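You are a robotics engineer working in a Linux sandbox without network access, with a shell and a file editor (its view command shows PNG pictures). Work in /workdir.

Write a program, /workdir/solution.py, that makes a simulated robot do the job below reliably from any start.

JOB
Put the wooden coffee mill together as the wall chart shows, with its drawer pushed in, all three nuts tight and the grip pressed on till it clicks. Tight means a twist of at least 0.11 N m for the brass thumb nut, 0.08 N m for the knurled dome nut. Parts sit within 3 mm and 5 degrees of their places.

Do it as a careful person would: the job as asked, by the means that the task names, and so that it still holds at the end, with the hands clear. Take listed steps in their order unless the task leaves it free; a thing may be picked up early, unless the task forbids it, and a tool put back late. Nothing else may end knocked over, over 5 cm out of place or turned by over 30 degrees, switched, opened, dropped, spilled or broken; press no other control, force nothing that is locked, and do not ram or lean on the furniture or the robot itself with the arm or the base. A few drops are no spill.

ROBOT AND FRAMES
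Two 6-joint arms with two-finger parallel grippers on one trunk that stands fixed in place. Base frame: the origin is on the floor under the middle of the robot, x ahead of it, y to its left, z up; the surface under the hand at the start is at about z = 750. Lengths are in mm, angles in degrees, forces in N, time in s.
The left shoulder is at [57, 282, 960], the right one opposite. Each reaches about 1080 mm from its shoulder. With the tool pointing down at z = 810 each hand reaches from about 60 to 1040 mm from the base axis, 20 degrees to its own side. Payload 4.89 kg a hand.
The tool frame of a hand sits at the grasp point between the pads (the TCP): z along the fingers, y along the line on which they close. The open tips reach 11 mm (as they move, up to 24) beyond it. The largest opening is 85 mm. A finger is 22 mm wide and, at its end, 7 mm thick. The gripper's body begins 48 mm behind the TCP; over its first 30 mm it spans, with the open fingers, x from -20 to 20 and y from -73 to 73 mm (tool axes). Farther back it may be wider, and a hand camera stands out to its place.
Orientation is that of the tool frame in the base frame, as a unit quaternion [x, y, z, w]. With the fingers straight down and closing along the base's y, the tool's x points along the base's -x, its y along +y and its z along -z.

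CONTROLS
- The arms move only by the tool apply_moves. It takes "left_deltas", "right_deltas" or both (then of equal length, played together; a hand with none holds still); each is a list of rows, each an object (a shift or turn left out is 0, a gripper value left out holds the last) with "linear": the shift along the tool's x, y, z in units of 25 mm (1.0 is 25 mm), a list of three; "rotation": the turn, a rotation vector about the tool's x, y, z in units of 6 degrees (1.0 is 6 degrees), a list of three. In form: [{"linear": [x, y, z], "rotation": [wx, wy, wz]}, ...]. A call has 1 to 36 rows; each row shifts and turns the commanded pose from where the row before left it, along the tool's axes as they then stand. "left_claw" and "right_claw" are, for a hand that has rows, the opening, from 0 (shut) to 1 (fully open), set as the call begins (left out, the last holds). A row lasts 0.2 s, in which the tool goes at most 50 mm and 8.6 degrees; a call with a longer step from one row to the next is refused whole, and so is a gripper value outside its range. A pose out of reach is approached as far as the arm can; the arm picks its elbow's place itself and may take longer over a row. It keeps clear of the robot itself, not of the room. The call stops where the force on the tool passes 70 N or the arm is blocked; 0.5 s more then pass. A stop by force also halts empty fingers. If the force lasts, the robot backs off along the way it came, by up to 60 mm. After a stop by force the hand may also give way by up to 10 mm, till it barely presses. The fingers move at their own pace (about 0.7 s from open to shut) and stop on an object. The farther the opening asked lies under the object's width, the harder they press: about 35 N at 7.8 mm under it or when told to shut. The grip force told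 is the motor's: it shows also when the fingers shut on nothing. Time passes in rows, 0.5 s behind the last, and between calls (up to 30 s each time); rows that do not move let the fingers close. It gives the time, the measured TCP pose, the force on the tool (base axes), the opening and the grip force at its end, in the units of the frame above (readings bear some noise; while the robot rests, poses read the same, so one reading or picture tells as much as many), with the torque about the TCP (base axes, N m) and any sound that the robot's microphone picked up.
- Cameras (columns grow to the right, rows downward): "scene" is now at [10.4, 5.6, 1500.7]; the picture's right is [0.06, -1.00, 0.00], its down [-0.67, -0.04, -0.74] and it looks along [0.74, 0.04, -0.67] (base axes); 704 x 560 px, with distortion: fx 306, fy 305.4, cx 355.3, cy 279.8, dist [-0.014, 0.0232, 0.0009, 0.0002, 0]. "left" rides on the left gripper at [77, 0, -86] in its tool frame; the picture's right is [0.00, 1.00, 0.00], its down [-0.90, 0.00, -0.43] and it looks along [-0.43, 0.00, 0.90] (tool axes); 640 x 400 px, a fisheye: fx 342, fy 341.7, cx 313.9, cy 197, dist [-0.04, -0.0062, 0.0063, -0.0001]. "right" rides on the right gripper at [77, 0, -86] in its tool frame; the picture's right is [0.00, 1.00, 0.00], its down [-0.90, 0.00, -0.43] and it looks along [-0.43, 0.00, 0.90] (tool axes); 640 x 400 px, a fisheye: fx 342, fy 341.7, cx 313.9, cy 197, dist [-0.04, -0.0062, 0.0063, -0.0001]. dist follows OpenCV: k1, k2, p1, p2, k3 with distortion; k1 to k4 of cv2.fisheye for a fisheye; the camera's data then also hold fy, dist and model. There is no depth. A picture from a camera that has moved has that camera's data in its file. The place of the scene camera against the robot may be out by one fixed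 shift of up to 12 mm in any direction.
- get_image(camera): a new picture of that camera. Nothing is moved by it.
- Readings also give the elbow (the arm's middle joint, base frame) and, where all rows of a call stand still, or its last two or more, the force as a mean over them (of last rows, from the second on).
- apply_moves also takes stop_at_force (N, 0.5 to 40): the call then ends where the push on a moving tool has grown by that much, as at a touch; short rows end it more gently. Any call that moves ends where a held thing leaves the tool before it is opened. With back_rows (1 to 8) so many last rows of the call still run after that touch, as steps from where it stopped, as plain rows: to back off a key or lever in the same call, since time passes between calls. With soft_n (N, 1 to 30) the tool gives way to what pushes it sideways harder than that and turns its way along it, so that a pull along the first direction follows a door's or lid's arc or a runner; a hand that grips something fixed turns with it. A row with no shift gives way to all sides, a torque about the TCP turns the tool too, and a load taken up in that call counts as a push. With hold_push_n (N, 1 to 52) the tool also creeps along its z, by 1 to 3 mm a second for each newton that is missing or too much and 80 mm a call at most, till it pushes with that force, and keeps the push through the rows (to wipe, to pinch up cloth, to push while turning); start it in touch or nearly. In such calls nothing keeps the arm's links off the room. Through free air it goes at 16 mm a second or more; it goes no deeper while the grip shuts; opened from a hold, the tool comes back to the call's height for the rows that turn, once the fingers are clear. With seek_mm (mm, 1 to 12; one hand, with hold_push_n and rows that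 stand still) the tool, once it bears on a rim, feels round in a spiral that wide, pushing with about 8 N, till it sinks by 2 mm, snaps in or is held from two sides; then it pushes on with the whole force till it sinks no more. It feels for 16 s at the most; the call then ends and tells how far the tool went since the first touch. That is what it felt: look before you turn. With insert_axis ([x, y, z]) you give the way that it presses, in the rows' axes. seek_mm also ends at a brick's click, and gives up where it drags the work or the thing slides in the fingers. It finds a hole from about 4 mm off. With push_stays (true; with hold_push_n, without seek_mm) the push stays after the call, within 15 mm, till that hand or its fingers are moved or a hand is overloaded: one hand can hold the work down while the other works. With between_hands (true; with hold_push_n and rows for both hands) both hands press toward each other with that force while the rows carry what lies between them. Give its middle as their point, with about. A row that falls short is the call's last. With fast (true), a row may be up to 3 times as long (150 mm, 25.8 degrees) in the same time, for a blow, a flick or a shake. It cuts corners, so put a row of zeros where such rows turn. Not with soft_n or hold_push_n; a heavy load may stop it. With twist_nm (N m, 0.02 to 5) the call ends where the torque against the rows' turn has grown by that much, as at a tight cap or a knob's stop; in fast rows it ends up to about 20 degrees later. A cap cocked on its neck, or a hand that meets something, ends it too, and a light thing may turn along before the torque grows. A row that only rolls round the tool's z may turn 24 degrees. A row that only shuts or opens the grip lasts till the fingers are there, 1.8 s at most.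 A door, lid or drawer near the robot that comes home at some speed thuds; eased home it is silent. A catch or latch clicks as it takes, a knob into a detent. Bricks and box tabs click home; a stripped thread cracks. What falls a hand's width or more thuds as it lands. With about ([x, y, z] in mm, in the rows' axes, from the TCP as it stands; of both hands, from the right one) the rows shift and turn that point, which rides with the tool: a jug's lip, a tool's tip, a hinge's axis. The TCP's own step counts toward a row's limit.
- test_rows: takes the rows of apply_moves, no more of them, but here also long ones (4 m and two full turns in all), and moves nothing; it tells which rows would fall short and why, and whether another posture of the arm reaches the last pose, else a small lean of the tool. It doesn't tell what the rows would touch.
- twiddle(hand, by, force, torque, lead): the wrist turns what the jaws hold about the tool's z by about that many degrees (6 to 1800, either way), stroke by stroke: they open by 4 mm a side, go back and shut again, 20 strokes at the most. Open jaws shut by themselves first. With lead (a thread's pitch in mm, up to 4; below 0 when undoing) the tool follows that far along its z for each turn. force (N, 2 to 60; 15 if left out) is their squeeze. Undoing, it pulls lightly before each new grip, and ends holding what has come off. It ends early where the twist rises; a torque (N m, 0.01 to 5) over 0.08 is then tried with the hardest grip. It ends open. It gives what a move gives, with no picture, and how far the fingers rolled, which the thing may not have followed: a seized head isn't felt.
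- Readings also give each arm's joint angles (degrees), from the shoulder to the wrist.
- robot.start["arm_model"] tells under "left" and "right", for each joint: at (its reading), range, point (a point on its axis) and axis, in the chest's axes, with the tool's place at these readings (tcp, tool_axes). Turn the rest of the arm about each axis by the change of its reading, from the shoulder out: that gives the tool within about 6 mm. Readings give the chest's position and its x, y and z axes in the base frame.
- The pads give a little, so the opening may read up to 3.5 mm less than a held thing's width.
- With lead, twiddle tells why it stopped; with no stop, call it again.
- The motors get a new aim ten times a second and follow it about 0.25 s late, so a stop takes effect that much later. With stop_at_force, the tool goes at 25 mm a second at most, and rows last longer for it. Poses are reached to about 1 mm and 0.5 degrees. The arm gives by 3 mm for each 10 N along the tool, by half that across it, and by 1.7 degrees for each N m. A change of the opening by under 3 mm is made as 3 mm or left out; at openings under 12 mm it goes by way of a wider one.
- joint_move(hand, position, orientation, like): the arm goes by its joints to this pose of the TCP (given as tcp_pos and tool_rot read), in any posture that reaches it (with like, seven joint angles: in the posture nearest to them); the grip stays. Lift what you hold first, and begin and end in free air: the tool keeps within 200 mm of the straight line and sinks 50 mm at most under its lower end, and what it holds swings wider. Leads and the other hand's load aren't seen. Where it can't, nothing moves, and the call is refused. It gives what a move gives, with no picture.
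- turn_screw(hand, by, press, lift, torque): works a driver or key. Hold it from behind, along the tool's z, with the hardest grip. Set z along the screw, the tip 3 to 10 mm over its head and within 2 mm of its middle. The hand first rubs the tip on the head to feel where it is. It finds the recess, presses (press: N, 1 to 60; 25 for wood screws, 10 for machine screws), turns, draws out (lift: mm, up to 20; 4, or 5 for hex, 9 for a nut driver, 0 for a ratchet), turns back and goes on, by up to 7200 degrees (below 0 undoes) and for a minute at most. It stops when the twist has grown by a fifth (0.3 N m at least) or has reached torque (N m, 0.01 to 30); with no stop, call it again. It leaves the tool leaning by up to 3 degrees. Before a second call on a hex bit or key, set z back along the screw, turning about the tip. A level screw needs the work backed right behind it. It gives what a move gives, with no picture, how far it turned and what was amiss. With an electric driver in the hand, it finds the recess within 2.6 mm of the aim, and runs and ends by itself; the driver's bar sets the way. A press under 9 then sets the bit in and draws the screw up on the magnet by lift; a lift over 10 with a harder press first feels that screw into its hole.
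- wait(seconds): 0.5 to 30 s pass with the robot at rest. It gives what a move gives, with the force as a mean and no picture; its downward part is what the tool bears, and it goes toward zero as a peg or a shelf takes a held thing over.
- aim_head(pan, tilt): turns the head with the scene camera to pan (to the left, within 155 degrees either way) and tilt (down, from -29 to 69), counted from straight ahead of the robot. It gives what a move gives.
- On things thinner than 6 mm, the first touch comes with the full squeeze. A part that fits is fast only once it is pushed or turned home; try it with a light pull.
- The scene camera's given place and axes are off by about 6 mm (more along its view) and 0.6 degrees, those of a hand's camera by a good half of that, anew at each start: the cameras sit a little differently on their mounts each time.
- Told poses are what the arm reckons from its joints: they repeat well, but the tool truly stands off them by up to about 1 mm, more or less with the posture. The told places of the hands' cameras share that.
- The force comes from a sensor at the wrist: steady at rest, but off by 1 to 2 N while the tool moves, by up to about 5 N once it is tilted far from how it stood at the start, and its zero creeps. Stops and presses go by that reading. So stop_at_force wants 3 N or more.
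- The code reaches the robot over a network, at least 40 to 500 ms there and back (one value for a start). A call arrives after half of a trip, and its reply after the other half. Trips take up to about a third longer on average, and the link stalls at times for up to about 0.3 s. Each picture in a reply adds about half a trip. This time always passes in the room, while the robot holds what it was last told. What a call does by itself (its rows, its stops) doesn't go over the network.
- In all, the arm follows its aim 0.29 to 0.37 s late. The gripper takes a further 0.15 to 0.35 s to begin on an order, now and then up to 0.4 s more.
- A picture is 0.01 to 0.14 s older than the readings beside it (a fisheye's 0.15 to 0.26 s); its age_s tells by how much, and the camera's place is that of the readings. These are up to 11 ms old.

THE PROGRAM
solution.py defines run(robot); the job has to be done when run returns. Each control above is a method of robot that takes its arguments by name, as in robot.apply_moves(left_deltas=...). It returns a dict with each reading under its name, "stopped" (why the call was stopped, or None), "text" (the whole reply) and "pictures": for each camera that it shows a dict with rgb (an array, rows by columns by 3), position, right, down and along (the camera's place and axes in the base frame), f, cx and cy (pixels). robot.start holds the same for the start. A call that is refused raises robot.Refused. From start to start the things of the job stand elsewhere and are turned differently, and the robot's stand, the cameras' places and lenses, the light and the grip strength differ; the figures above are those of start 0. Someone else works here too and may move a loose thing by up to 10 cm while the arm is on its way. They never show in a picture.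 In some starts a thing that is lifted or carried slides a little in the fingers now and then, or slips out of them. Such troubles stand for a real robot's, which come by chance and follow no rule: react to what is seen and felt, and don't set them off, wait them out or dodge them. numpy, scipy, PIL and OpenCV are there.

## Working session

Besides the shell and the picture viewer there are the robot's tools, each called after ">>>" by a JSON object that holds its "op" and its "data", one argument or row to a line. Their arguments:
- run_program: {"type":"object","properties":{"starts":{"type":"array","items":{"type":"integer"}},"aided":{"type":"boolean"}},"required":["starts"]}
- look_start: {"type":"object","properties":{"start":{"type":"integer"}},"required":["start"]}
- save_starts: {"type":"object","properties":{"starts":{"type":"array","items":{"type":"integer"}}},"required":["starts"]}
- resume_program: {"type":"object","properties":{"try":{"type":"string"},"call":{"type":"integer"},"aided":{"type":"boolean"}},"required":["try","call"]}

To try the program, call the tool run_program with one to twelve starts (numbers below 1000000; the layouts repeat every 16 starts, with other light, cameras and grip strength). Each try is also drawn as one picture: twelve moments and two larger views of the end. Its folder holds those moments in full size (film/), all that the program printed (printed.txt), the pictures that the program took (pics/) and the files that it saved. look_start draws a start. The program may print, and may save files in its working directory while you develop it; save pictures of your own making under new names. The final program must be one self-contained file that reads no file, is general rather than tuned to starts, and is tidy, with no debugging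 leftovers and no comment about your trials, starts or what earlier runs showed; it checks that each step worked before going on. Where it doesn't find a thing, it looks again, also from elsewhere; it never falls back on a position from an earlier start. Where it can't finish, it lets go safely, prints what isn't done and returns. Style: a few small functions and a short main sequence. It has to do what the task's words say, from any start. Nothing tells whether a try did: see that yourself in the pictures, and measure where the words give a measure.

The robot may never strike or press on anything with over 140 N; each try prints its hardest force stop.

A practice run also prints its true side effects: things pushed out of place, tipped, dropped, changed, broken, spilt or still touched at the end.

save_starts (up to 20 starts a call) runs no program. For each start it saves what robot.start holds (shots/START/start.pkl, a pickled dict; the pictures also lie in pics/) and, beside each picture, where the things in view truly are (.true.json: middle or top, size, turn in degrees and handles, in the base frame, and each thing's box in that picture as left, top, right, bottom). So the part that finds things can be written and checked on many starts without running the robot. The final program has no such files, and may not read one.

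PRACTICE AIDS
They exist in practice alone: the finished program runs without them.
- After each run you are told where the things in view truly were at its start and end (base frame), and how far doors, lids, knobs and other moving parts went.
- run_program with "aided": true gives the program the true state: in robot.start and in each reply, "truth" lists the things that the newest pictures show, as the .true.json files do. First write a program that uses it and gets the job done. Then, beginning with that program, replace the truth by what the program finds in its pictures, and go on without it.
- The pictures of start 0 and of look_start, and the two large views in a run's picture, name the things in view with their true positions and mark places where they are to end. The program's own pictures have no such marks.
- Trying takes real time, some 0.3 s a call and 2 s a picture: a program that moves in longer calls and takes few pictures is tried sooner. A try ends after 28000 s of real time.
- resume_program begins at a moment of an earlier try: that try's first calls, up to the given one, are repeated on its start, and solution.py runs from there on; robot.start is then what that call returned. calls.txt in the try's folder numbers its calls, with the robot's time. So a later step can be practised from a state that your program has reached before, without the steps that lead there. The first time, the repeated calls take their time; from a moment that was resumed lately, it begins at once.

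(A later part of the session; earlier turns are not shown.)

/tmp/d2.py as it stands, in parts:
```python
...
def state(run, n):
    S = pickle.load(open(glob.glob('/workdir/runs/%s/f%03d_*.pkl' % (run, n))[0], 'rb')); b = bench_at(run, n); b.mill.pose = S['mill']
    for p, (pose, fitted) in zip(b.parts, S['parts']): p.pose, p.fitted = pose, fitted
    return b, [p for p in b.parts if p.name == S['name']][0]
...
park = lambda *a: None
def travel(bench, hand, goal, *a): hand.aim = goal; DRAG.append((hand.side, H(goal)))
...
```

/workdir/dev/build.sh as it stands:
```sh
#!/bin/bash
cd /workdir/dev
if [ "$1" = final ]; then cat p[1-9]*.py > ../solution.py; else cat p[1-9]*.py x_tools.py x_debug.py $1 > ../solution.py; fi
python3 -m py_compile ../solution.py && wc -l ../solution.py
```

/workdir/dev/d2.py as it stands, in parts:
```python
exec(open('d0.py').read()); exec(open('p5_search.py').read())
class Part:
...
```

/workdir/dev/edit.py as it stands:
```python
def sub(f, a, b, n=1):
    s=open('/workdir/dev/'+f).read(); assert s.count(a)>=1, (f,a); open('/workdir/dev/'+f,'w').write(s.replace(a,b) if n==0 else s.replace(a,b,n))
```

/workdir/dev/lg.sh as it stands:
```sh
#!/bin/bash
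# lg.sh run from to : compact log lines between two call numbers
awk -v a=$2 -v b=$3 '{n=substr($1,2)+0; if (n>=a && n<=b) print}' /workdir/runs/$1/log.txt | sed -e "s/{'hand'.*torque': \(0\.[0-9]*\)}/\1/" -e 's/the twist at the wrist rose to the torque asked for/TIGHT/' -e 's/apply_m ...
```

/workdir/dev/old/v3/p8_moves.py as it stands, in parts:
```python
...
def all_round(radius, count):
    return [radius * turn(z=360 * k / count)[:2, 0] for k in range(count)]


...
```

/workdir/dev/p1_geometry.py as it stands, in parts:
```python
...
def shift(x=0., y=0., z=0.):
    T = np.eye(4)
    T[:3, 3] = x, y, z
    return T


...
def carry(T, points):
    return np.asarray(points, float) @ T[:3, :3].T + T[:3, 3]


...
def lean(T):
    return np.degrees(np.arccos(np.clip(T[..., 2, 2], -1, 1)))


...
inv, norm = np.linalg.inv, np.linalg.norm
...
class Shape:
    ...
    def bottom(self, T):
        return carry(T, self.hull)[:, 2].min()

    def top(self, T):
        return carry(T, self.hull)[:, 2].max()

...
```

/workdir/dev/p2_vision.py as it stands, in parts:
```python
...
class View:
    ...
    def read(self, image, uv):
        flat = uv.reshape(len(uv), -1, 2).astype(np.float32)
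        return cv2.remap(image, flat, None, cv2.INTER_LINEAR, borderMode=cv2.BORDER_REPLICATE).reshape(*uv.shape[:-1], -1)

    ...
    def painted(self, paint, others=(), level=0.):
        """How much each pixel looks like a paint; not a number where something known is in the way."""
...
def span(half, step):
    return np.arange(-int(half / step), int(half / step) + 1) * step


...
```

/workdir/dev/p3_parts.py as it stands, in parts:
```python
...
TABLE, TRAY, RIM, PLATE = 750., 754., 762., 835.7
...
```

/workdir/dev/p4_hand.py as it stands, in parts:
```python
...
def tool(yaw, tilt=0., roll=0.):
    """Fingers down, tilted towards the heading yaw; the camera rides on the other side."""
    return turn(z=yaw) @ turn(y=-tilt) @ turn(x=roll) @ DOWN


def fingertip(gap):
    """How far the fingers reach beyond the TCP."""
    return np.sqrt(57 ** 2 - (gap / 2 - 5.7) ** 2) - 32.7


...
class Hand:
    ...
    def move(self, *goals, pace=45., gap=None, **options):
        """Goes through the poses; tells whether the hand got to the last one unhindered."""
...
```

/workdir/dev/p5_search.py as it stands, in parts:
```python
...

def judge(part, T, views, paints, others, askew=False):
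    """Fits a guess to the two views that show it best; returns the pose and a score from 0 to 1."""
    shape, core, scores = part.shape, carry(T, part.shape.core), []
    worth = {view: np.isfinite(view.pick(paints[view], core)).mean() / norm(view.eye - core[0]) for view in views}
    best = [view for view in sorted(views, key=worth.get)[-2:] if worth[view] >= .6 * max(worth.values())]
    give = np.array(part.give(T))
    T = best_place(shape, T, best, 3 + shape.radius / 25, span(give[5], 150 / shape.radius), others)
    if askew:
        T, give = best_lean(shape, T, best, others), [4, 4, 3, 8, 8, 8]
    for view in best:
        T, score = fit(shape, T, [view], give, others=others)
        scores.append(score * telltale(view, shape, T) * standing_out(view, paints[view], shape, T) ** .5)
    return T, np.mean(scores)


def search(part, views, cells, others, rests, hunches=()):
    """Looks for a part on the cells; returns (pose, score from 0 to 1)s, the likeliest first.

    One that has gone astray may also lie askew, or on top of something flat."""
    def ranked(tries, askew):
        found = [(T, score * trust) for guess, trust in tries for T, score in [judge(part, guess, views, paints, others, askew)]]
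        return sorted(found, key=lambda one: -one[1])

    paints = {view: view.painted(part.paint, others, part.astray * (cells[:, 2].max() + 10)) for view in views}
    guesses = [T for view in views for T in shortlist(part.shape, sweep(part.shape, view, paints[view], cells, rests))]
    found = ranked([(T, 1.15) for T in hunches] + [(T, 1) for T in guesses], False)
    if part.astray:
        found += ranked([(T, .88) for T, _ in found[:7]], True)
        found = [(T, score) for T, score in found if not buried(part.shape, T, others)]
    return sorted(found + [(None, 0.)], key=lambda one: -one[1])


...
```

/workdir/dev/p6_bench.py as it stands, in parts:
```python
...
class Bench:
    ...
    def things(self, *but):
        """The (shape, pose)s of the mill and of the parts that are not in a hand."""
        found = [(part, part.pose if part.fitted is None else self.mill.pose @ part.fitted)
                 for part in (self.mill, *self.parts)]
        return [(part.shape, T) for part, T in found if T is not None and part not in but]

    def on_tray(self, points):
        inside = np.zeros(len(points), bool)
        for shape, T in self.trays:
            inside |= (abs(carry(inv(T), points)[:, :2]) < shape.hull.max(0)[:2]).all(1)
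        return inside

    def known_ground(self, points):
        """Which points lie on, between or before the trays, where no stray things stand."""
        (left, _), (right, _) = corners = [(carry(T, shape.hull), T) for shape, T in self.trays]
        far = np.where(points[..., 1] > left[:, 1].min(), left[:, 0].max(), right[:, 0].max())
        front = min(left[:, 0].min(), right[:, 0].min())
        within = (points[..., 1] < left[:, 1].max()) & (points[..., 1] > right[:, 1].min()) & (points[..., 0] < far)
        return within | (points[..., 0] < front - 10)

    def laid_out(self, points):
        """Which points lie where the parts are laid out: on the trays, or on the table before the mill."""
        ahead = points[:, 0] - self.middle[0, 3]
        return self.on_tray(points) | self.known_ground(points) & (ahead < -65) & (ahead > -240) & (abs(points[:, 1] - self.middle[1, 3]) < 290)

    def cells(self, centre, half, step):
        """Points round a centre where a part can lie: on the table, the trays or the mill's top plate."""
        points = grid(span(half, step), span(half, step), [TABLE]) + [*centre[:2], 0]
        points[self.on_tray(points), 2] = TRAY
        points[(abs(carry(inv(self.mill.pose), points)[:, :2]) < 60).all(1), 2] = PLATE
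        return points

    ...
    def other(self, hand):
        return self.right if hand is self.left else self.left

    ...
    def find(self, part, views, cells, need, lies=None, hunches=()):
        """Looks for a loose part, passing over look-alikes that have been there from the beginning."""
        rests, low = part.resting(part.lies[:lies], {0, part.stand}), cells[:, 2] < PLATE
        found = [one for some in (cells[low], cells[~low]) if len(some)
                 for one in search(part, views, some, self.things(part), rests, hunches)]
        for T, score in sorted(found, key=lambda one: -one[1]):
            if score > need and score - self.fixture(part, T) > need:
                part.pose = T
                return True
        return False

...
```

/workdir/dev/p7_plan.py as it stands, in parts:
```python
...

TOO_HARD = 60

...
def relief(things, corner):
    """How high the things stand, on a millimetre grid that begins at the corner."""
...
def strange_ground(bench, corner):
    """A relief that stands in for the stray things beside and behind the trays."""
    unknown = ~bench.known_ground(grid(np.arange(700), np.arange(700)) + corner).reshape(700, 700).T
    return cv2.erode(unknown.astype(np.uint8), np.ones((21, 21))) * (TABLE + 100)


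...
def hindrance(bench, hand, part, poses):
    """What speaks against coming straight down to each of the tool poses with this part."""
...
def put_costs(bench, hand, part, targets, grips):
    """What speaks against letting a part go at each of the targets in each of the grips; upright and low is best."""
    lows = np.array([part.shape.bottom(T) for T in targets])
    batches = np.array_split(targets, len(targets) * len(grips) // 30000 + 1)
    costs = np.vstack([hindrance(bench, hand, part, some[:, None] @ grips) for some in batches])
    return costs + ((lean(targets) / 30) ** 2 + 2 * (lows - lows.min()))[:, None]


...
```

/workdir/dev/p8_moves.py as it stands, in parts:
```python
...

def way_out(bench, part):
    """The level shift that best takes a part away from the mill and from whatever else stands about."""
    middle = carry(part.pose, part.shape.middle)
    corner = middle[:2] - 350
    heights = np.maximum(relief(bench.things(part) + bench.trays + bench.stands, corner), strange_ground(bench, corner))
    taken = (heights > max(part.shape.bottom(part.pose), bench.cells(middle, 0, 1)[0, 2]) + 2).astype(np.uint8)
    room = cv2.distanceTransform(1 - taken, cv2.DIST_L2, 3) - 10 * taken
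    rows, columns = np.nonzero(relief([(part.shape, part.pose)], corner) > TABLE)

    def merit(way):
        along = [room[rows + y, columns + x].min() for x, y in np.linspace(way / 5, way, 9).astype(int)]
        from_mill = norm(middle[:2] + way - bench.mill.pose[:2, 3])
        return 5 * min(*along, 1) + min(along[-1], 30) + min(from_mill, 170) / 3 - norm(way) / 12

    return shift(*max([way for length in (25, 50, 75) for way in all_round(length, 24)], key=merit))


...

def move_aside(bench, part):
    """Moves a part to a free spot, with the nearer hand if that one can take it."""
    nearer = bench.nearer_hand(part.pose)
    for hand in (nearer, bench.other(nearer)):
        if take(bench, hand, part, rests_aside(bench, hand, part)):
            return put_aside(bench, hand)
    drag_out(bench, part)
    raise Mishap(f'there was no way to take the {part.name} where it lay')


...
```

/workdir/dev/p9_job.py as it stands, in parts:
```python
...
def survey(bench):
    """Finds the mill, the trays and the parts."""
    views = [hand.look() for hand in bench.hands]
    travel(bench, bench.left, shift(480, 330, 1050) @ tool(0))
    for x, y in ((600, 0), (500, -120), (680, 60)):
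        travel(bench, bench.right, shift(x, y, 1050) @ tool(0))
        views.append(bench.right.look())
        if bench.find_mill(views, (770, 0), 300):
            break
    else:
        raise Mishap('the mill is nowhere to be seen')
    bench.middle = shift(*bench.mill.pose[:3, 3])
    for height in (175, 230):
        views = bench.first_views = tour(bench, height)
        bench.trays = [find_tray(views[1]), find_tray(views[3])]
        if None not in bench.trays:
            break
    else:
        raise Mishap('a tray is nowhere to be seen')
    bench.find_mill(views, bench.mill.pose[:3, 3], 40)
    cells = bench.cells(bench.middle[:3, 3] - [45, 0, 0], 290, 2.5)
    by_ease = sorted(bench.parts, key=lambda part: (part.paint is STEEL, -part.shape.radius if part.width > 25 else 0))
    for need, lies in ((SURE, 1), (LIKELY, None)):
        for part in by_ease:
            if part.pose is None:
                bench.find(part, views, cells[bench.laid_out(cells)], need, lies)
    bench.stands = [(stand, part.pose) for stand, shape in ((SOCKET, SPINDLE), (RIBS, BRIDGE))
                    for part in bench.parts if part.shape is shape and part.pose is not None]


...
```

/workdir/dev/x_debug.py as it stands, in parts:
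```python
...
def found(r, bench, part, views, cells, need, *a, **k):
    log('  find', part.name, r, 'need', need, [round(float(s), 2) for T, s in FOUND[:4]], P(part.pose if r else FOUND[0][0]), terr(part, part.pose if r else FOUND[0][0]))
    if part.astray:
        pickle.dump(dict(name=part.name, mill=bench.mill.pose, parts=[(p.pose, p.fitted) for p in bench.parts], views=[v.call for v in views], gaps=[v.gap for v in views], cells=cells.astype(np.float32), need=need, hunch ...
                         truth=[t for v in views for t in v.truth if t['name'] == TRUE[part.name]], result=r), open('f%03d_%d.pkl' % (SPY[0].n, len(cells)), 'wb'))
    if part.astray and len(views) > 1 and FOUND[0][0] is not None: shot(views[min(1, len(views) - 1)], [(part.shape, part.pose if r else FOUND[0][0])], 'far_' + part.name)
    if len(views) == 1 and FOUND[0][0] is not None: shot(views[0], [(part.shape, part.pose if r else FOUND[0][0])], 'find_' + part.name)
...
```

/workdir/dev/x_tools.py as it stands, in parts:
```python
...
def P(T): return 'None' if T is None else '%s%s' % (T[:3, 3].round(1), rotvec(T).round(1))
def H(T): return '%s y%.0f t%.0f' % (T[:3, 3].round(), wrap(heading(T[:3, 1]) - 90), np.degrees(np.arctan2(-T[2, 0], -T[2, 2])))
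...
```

```bash
cd /workdir/dev; mkdir -p old/v7; cp p[1-9]*.py old/v7/; cat > /tmp/e1.py <<'EOF'
exec(open('/workdir/dev/edit.py').read())
# a, b
sub('p5_search.py', '''def judge(part, T, views''', '''def propped(shape, T, others):
    """Tells whether a pose that is askew or off the ground has something to rest on."""
    corner = T[:2, 3] - 350
    ground = relief(others, corner)[cv2.dilate(relief([(shape, T)], corner), np.ones((7, 7))) > TABLE]
    return ground.min() - 2.5 < shape.bottom(T) < ground.max() + 2.5 and np.ptp(ground) > 2


def judge(part, T, views''')
sub('p5_search.py', '''def search(part, views, cells, others, rests, hunches=()):''', '''def search(part, views, cells, others, rests, hunches=(), props=()):''')
sub('p5_search.py', '''    One that has gone astray may also lie askew, or on top of something flat."""''', '''    One that has gone astray may also lie askew on the others or the props, a big one even over something flat."""''')
sub('p5_search.py', '''    paints = {view: view.painted(part.paint, others, part.astray * (cells[:, 2].max() + 10)) for view in views}
''', '''    level = part.astray * (cells[:, 2].max() + (10 if part.shape.radius > 25 else 1))
    paints = {view: view.painted(part.paint, others, level) for view in views}
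''')
sub('p5_search.py', '''        found += ranked([(T, .88) for T, _ in found[:7]], True)
''', '''        leaning = ranked([(T, .88) for T, _ in found[:7]], True)
        found += [(T, score) for T, score in leaning if propped(part.shape, T, [*others, *props])]
''')
sub('p6_bench.py', '''search(part, views, some, self.things(part), rests, hunches)]''', '''search(part, views, some, self.things(part), rests, hunches, self.trays + self.stands)]''')
# c
sub('p6_bench.py', '''        """Which points lie where the parts are laid out: on the trays, or on the table before the mill."""
        ahead = points[:, 0] - self.middle[0, 3]
        return self.on_tray(points) | self.known_ground(points) & (ahead < -65) & (ahead > -240) & (abs(points[:, 1] - self.middle[1, 3]) < 290)
''', '''        """Which points lie where the things of the job are laid out: on, between or just before the trays."""
        x, y, _ = (points - self.middle[:3, 3]).T
        return self.on_tray(points) | self.known_ground(points) & (x > -240) & (abs(y) < 290)
''')
sub('p9_job.py', '''    by_ease = sorted(''', '''    cells = cells[bench.on_tray(cells) | bench.laid_out(cells) & (cells[:, 0] < bench.middle[0, 3] - 65)]
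    by_ease = sorted(''')
sub('p9_job.py', '''bench.find(part, views, cells[bench.laid_out(cells)], need, lies)''', '''bench.find(part, views, cells, need, lies)''')
# e, f
s = open('/workdir/dev/p8_moves.py').read()
a, b = s.index('def way_out'), s.index('def move_aside')
s = s[:a] + '''def ways_out(bench, part):
    """The level shifts that best take a part away from the mill and whatever else stands about, with their merits."""
    middle = carry(part.pose, part.shape.middle)
    corner = middle[:2] - 350
    heights = np.maximum(relief(bench.things(part) + bench.trays + bench.stands, corner), strange_ground(bench, corner))
    taken = (heights > max(part.shape.bottom(part.pose), bench.cells(middle, 0, 1)[0, 2]) + 2).astype(np.uint8)
    room = cv2.distanceTransform(1 - taken, cv2.DIST_L2, 3) - 10 * taken
    rows, columns = np.nonzero(relief([(part.shape, part.pose)], corner) > TABLE)

    def merit(way):
        along = [room[rows + y, columns + x].min() for x, y in np.linspace(way / 5, way, 9).astype(int)]
        from_mill = norm(middle[:2] + way - bench.mill.pose[:2, 3])
        return 5 * min(*along, 1) + min(along[-1], 30) + min(from_mill, 170) / 3 - norm(way) / 12

    ways = sorted([way for length in (25, 50, 75) for way in all_round(length, 24)], key=merit)[-16:]
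    return np.array([shift(*way) for way in ways]), np.array([merit(way) for way in ways])


def drag_out(bench, part):
    """Drags a part that cannot be taken out of its corner, with the shut fingertips on top of it."""
    (ways, merits), (x, y, _) = ways_out(bench, part), carry(part.pose, [*part.spots[0][:2], np.mean(part.band)])
    starts = np.array([shift(x, y, part.shape.top(part.pose) + 4) @ tool(yaw, tilt) @ shift(aside, 0, -fingertip(0))
                       for yaw, tilt, aside in product(range(-135, 136, 15), span(36, 12), span(8, 4))])
    bench.bumps, paths = [], np.array([np.eye(4) + share * (ways - np.eye(4)) for share in (0, .5, 1)])[:, :, None] @ starts
    costs = np.array([hindrance(bench, hand, Part('nothing', None, None), paths).max(0) for hand in bench.hands])
    costs += norm(starts[:, :2, 3] - [x, y], axis=1) + (merits.max() - merits)[:, None] / 2
    side, way, start = np.unravel_index(costs.argmin(), costs.shape)
    if costs.min() < TOO_HARD and part.shape.bottom(part.pose) < RIM + 10:
        hand = bench.hands[side]
        park(bench, bench.other(hand))
        travel(bench, hand, shift(z=10) @ starts[start], 0)
        if not hand.move(shift(z=-22) @ starts[start], pace=2, stop_at_force=4):
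            hand.move(ways[way] @ hand.aim, pace=3, hold_push_n=5, insert_axis=(-hand.aim[2, :3]).tolist())
            part.pose = ways[way] @ part.pose
        hand.move(shift(z=30) @ hand.aim, pace=10)


''' + s[b:]
open('/workdir/dev/p8_moves.py', 'w').write(s)
EOF
python3 /tmp/e1.py; sed -i "s/    if 'way_out' in globals.*//" d2.py; cd /tmp; time python3 /workdir/dev/d2.py
```

```text
Traceback (most recent call last):
  File "/workdir/dev/d2.py", line 1, in <module>
    exec(open('d0.py').read()); exec(open('p5_search.py').read())
         ~~~~^^^^^^^^^
FileNotFoundError: [Errno 2] No such file or directory: 'd0.py'

real	0m0.044s
user	0m0.030s
sys	0m0.011s
```

```bash
cd /tmp; sed -i "s/    if 'way_out' in globals.*//" d2.py; cp d2.py /workdir/dev/dragt.py; time python3 d2.py
```

```text
032_start305 751 spacer [ 35. -74.   6.] lean 0 ['inf', 'inf'] [] [0. 0.] 3.1s
032_start305 1102 grip [  74. -101.   17.] lean 90 ['inf', 'inf'] [] [0. 0.] 2.3s
032_start303 168 grinding ring [89. -2.  9.] lean 175 ['inf', 'inf'] [('right', '[817. -84. 810.] y0 t-12')] [25.  0.] 2.4s
032_start301 149 spindle [  47. -111.   15.] lean 96 ['inf', 27] [('left', '[733. -35. 823.] y-90 t0')] [ 25.  -43.3] 3.3s
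032_start305 440 bridge [102.  96.  13.] lean 45 ['inf', 'inf'] [('left', '[840.  64. 812.] y-30 t12')] [ 53. -53.] 1.9s
032_start301 1097 grip [  68. -198.   20.] lean 180 [40, 34] [('right', '[ 758. -130.  825.] y45 t0')] [ 17.7 -17.7] 2.7s
032_start301 453 none
real	0m21.487s
user	0m20.479s
sys	0m0.570s
```

```bash
cd /tmp; cat > d3.py <<'EOF'
__name__ = 'x'
exec(open('/tmp/d2.py').read())
for run, n in (('032_start305', 751), ('032_start305', 1102)):
    b, part = state(run, n)
    print(part.name, P(part.pose), P(b.mill.pose), [(p.name, (carry(p.pose, p.shape.middle) - b.mill.pose[:3, 3]).round()) for p in b.parts if p.pose is not None and p.fitted is None])
    print([(carry(T, s.hull).min(0)[:2] - b.mill.pose[:2, 3], carry(T, s.hull).max(0)[:2] - b.mill.pose[:2, 3]) for s, T in b.trays])
    (ways, merits), (x, y, _) = ways_out(b, part), carry(part.pose, [*part.spots[0][:2], np.mean(part.band)])
    print(ways[:, :2, 3].round().tolist(), merits)
    starts = np.array([shift(x, y, part.shape.top(part.pose) + 4) @ tool(yaw, tilt) @ shift(aside, 0, -fingertip(0)) for yaw, tilt, aside in product(range(-135, 136, 15), span(36, 12), span(8, 4))])
    for h in b.hands:
        c = hindrance(b, h, Part('nothing', None, None), starts); print(h.side, c.min(), H(starts[c.argmin()]), (c < 60).sum())
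EOF
python3 d3.py; ./../workdir/dev/lg.sh 032_start305 735 760 170;  ./../workdir/dev/lg.sh 032_start305 1090 1106 170
```

```text
spacer [ 774. -106.  750.][0. 0. 0.] [738.6 -32.  750. ][0.  0.  0.1] [('hopper', array([ 95., -64., 174.])), ('bridge', array([147.,  49.,   4.])), ('left thumb nut', array([-85., 239.,   7.])), ('right thumb nut', array([ 7., 44., 96.])), ('spacer', array([ 35., -74.,   6.])), ('setting wheel', array([  76., -113.,    8.])), ('crank', array([ 124., -141.,   15.])), ('dome nut', array([  84., -248.,   14.])), ('grip', array([ -84., -235.,   17.]))]
[(array([15.4, 88.6]), array([194.4, 269.6])), (array([  15.8, -265.9]), array([242.8, -84.9]))]
[[-19.0, -72.0], [65.0, -38.0], [-0.0, -75.0], [53.0, -53.0], [19.0, -72.0], [38.0, -65.0], [-35.0, -35.0], [-48.0, -13.0], [-43.0, -25.0], [-38.0, -65.0], [-72.0, -19.0], [-53.0, -53.0], [-65.0, -38.0], [-50.0, 0.0], [-75.0, 0.0], [-25.0, 0.0]] [-17.2 -16.3 -15.2 -14.7 -14.1 -14.  -10.1  -8.6  -5.8  -0.4   0.2  11.3  12.2  30.7  31.5  31.9]
left 214.48 [ 776. -108.  791.] y-45 t12 0
right 214.0 [ 780. -100.  790.] y45 t0 0
grip [ 796.5 -134.9  767.5][-5.1 90.3  5.1] [738.6 -32.  750. ][0.  0.  0.1] [('hopper', array([ 95., -64., 174.])), ('bridge', array([147.,  49.,   4.])), ('left thumb nut', array([-85., 239.,   7.])), ('right thumb nut', array([ 7., 44., 96.])), ('spacer', array([ 35., -74.,   6.])), ('setting wheel', array([-124., -155.,   13.])), ('crank', array([ -48., -292.,    6.])), ('dome nut', array([ -45., -146.,   11.])), ('grip', array([  74., -101.,   17.]))]
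[(array([15.4, 88.6]), array([194.4, 269.6])), (array([  15.8, -265.9]), array([242.8, -84.9]))]
[[-6.0, -24.0], [-0.0, -25.0], [-25.0, -43.0], [43.0, -25.0], [72.0, -19.0], [-19.0, -72.0], [35.0, -35.0], [-13.0, -48.0], [25.0, -43.0], [-0.0, -75.0], [19.0, -72.0], [38.0, -65.0], [53.0, -53.0], [65.0, -38.0], [-0.0, -50.0], [13.0, -48.0]] [ 6.   6.2  9.1 15.9 17.6 18.6 22.6 24.5 28.3 30.4 30.4 30.4 30.4 30.4 31.9 32.1]
left 214.84399338514785 [ 809. -123.  806.] y-45 t12 0
right 214.0 [ 824. -127.  809.] y45 t0 0
#741 t2034 {saf: 3} [ 772.6 -108.9 853.3] F [1.1 0.8 1.2] | row 2 (right hand): touch
#742 t2035 DROP spacer row corner [ 29.6 -76.8] [ 773.5 -108.9 856.4]
#743 t2036 {'right_claw': 0.24705882352941178} [ 773.3 -109. 856.2] F [ 0.5 -0.6 -0.1] | heard: thud
#743 t2036 MISHAP the spacer slipped | last fit 0.48
#751 t2052 find spacer True need 0.4 [0.25, 0.24, 0.24, 0.24] [ 774. -106. 750.][0. 0. 0.] ERR [ 1. -1. 0.] (true z750.0 yaw -54.0 tilt 0)
#751 t2052 plan spacer right inf
#751 t2052 plan spacer right inf
#751 t2052 plan spacer left inf
#751 t2052 DRAG spacer [ 774. -106. 750.][0. 0. 0.]
#751 t2052 dragged [ 774. -106. 750.][0. 0. 0.]
#751 t2052 MISHAP there was no way to take the spacer where it lay | last fit 0.57
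#758 t2082 find spacer True need 0.4 [0.16, 0.14, 0.14, 0.14] [ 774.2 -105.9 750. ][0. 0. 0.] ERR [ 1.2 -0.9 0. ] (true z750.0 yaw -54.0 tilt 0)
#758 t2082 plan spacer right inf
#758 t2082 plan spacer right inf
#758 t2082 plan spacer left inf
#758 t2082 DRAG spacer [ 774.2 -105.9 750. ][0. 0. 0.]
#758 t2082 dragged [ 774.2 -105.9 750. ][0. 0. 0.]
#758 t2082 MISHAP there was no way to take the spacer where it lay | last fit 0.60
#1092 t3148 {saf: 3} [ 767.7 -120.5 863.2] F [ 2.8 -1.1 0.1] | row 36 (right hand): touch
#1093 t3149 DROP grip row corner [ 27.5 -87.4] [ 766.8 -120.2 866.9]
#1094 t3151 MISHAP the grip slipped | last fit 0.48
#1102 t3166 find grip True need 0.4 [0.37, 0.34, 0.3, 0.3] [ 796.5 -134.9 767.5][-5.1 90.3 5.1] ERR [-0.1 1. 0.4] lean 90 (true z750.0 yaw 99.0 tilt 90)
#1102 t3166 plan grip right inf
#1102 t3166 plan grip right inf
#1102 t3166 plan grip left inf
#1102 t3166 DRAG grip [ 796.5 -134.9 767.5][-5.1 90.3 5.1]
#1102 t3166 dragged [ 796.5 -134.9 767.5][-5.1 90.3 5.1]
#1102 t3166 MISHAP there was no way to take the grip where it lay | last fit 0.31
```

```bash
cd /workdir/dev; cat > /tmp/e2.py <<'EOF'
exec(open('/workdir/dev/edit.py').read())
sub('p7_plan.py', 'TOO_HARD = 60', 'TOO_HARD = 70')
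sub('p7_plan.py', '(lean(targets) / 30) ** 2', '(lean(targets) / 26) ** 2')
EOF
python3 /tmp/e2.py; cat mock.py | head -60; ./build.sh; cd /tmp; timeout 560 python3 /workdir/dev/plant.py /tmp/pl.txt "range(0, 72)"; awk '{print $2}' /tmp/pl.txt | sort | uniq -c; grep -v ' ok ' /tmp/pl.txt; grep 'tilt 180' /tmp/pl.txt
```

```text
import glob, json, sys, time, types
for f in sorted(glob.glob('/workdir/dev/p[1-9]*.py')) + ['/workdir/dev/x_tools.py']: exec(compile(open(f).read(), f, 'exec'))
def true_things(s):
    T = {}
    for c in ('scene', 'left', 'right'):
        for t in json.load(open(f'/workdir/shots/{s % 16}/pics/000_{c}.true.json'))['things']: T[(t['name'], tuple(t['centre']))] = t
    return list(T.values())
def true_pose(t, s):
    n, c = t['name'], t['centre']
    if n == 'wooden crank grip' and t['tilt'] > 20: return shift(*c) @ turn(z=t['yaw']) @ turn(y=t['tilt']) @ shift(z=-16.5)
    return shift(c[0], c[1], t['foot_top_z'][0]) @ turn(z=t['yaw'] + (90 if n in ('coffee mill body', 'grounds drawer') else 0)) @ shift(-s.middle[0], -s.middle[1], 0)
def survey_views(s):
    d = pickle.load(open(glob.glob('/workdir/runs/01[78]_start%d/survey.pkl' % (s % 16 + 16))[0], 'rb'))
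    return [View(q['picture'], q['pose'] @ q['mount'], q['white'], [(mirrored(finger_boxes(q['gap'])), q['pose'])]) for q in d]
class Robot:
    Refused = KeyError
    def __init__(s, n):
        s.start = pickle.load(open(f'/workdir/shots/{n % 16}/start.pkl', 'rb')); s.r = dict(s.start); s.r['text'] = ''; s.t = 0
    def apply_moves(s, **k):
        side = 'left' if 'left_deltas' in k else 'right'; h = getattr(B, side); T = h.aim
        for row in k[side + '_deltas']:
            T = T @ shift(*np.array(row.get('linear', [0, 0, 0])) * 25) @ turn(*np.array(row['rotation']) * 6); s.t += .2
            if h.stretch(T) > 1: print('      !! stretch', h.stretch(T), H(T))
        s.t += .8
        s.r[side + '_tcp_pos'], s.r[side + '_tool_rot'] = T[:3, 3], Rotation.from_matrix(T[:3, :3]).as_quat()
        if side + '_claw' in k: s.r[side + '_finger_gap'] = k[side + '_claw'] * 85 or s.width
        s.r['text'] = 'heard: snap' if 'hold_push_n' in k else ''
        return dict(s.r)
    def twiddle(s, **k): return dict(s.r, text='torque asked')
def wrapf(name, before=None, after=None):
    f = globals()[name]
    def g(*a, **k):
        before and before(*a, **k); r = f(*a, **k); after and after(r, *a, **k); return r
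    globals()[name] = g
Hand.look = lambda s: None
Bench.check_mill = lambda *a: True
on_seat = lambda b, h, p: setattr(p, 'fitted', p.seat) or True
check_nut = lambda *a: None
touch_top = lambda *a: 0
find_thread = lambda *a: True
Bench.find = lambda *a, **k: True
check_load = lambda *a: True
best_shift = lambda shape, T, *a: (T, 1 - abs(heading(T[:3, 0]) + 90) / 1000)
fit = lambda shape, T, *a, **k: (B.mill.pose @ B.parts[0].seat if shape is DRAWER else T, 1)
def survey(bench):
    global B; B = bench; V = survey_views(S); TT = true_things(S); bench.first_views = V[2:]; bench.trays = [find_tray(V[3]), find_tray(V[5])]
    for p in [bench.mill] + bench.parts:
        t = [t for t in TT if t['name'] == TRUE[p.name]][0]; TT.remove(t); p.pose = true_pose(t, p.shape)
    bench.stands = [(SOCKET, bench.parts[1].pose), (RIBS, bench.parts[4].pose)]
    bench.middle = shift(*bench.mill.pose[:3, 3]); print('START', S, 'mill', bench.mill.pose[:2, 3], '->', workplace(bench)[:2, 3])
seen = set()
def planned(r, bench, hand, part, targets):
    R.width = part.width; key = (part.name, tuple(part.pose[:2, 3].round()))
    if key not in seen and (r[1] > 9 or VERBOSE):
        print('   %-16s' % part.name, hand.side, 'cost %.1f' % r[1], r[0] is not None and H(r[0]), 'tips', r[0] is not None and carry(inv(part.pose) @ r[0], [0, 0, fingertip(part.width)]), 'rel', (part.pose - bench.middle)[:2, 3].round())
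    seen.add(key)
wrapf('plan_grasp', after=planned)
wrapf('lower', before=lambda hand, goal, force: VERBOSE and print('        put', H(goal)))
wrapf('put_aside', after=lambda r, bench, hand: print('   aside', H(hand.aim), (hand.aim - bench.middle)[:2, 3].round()))
wrapf('draw_mill_out', before=lambda *a: setattr(R, 'width', 40))
1647 ../solution.py
      2 NOWAY
     70 ok
 26 NOWAY spindle  tilt  96 at [  5 -31  86] l pick 215  y-18 t-7 r pick 215  y-18 t-7 axis -18 4s 98MB
 40 NOWAY wheel    tilt  90 at [ 41 -42  86] l pick 216  y15 t0 r pick 216  y15 t0 axis 15 4s 98MB
  6 ok    hopper   tilt 180 at [173 -39   0] r36>70 5 1s 96MB
 22 ok    grip     tilt 180 at [ -14 -177    0] r20>76 5 1s 98MB
 31 ok    hopper   tilt 180 at [ 217 -163    4] r32>70 5 1s 98MB
 36 ok    thumb    tilt 180 at [ 15 118   0] l58>180 l41>90 10 1s 98MB
 61 ok    thumb    tilt 180 at [ -4 196   0] l41>90 10 1s 98MB
 71 ok    grip     tilt 180 at [  26 -108    4] r21>76 5 1s 99MB
```

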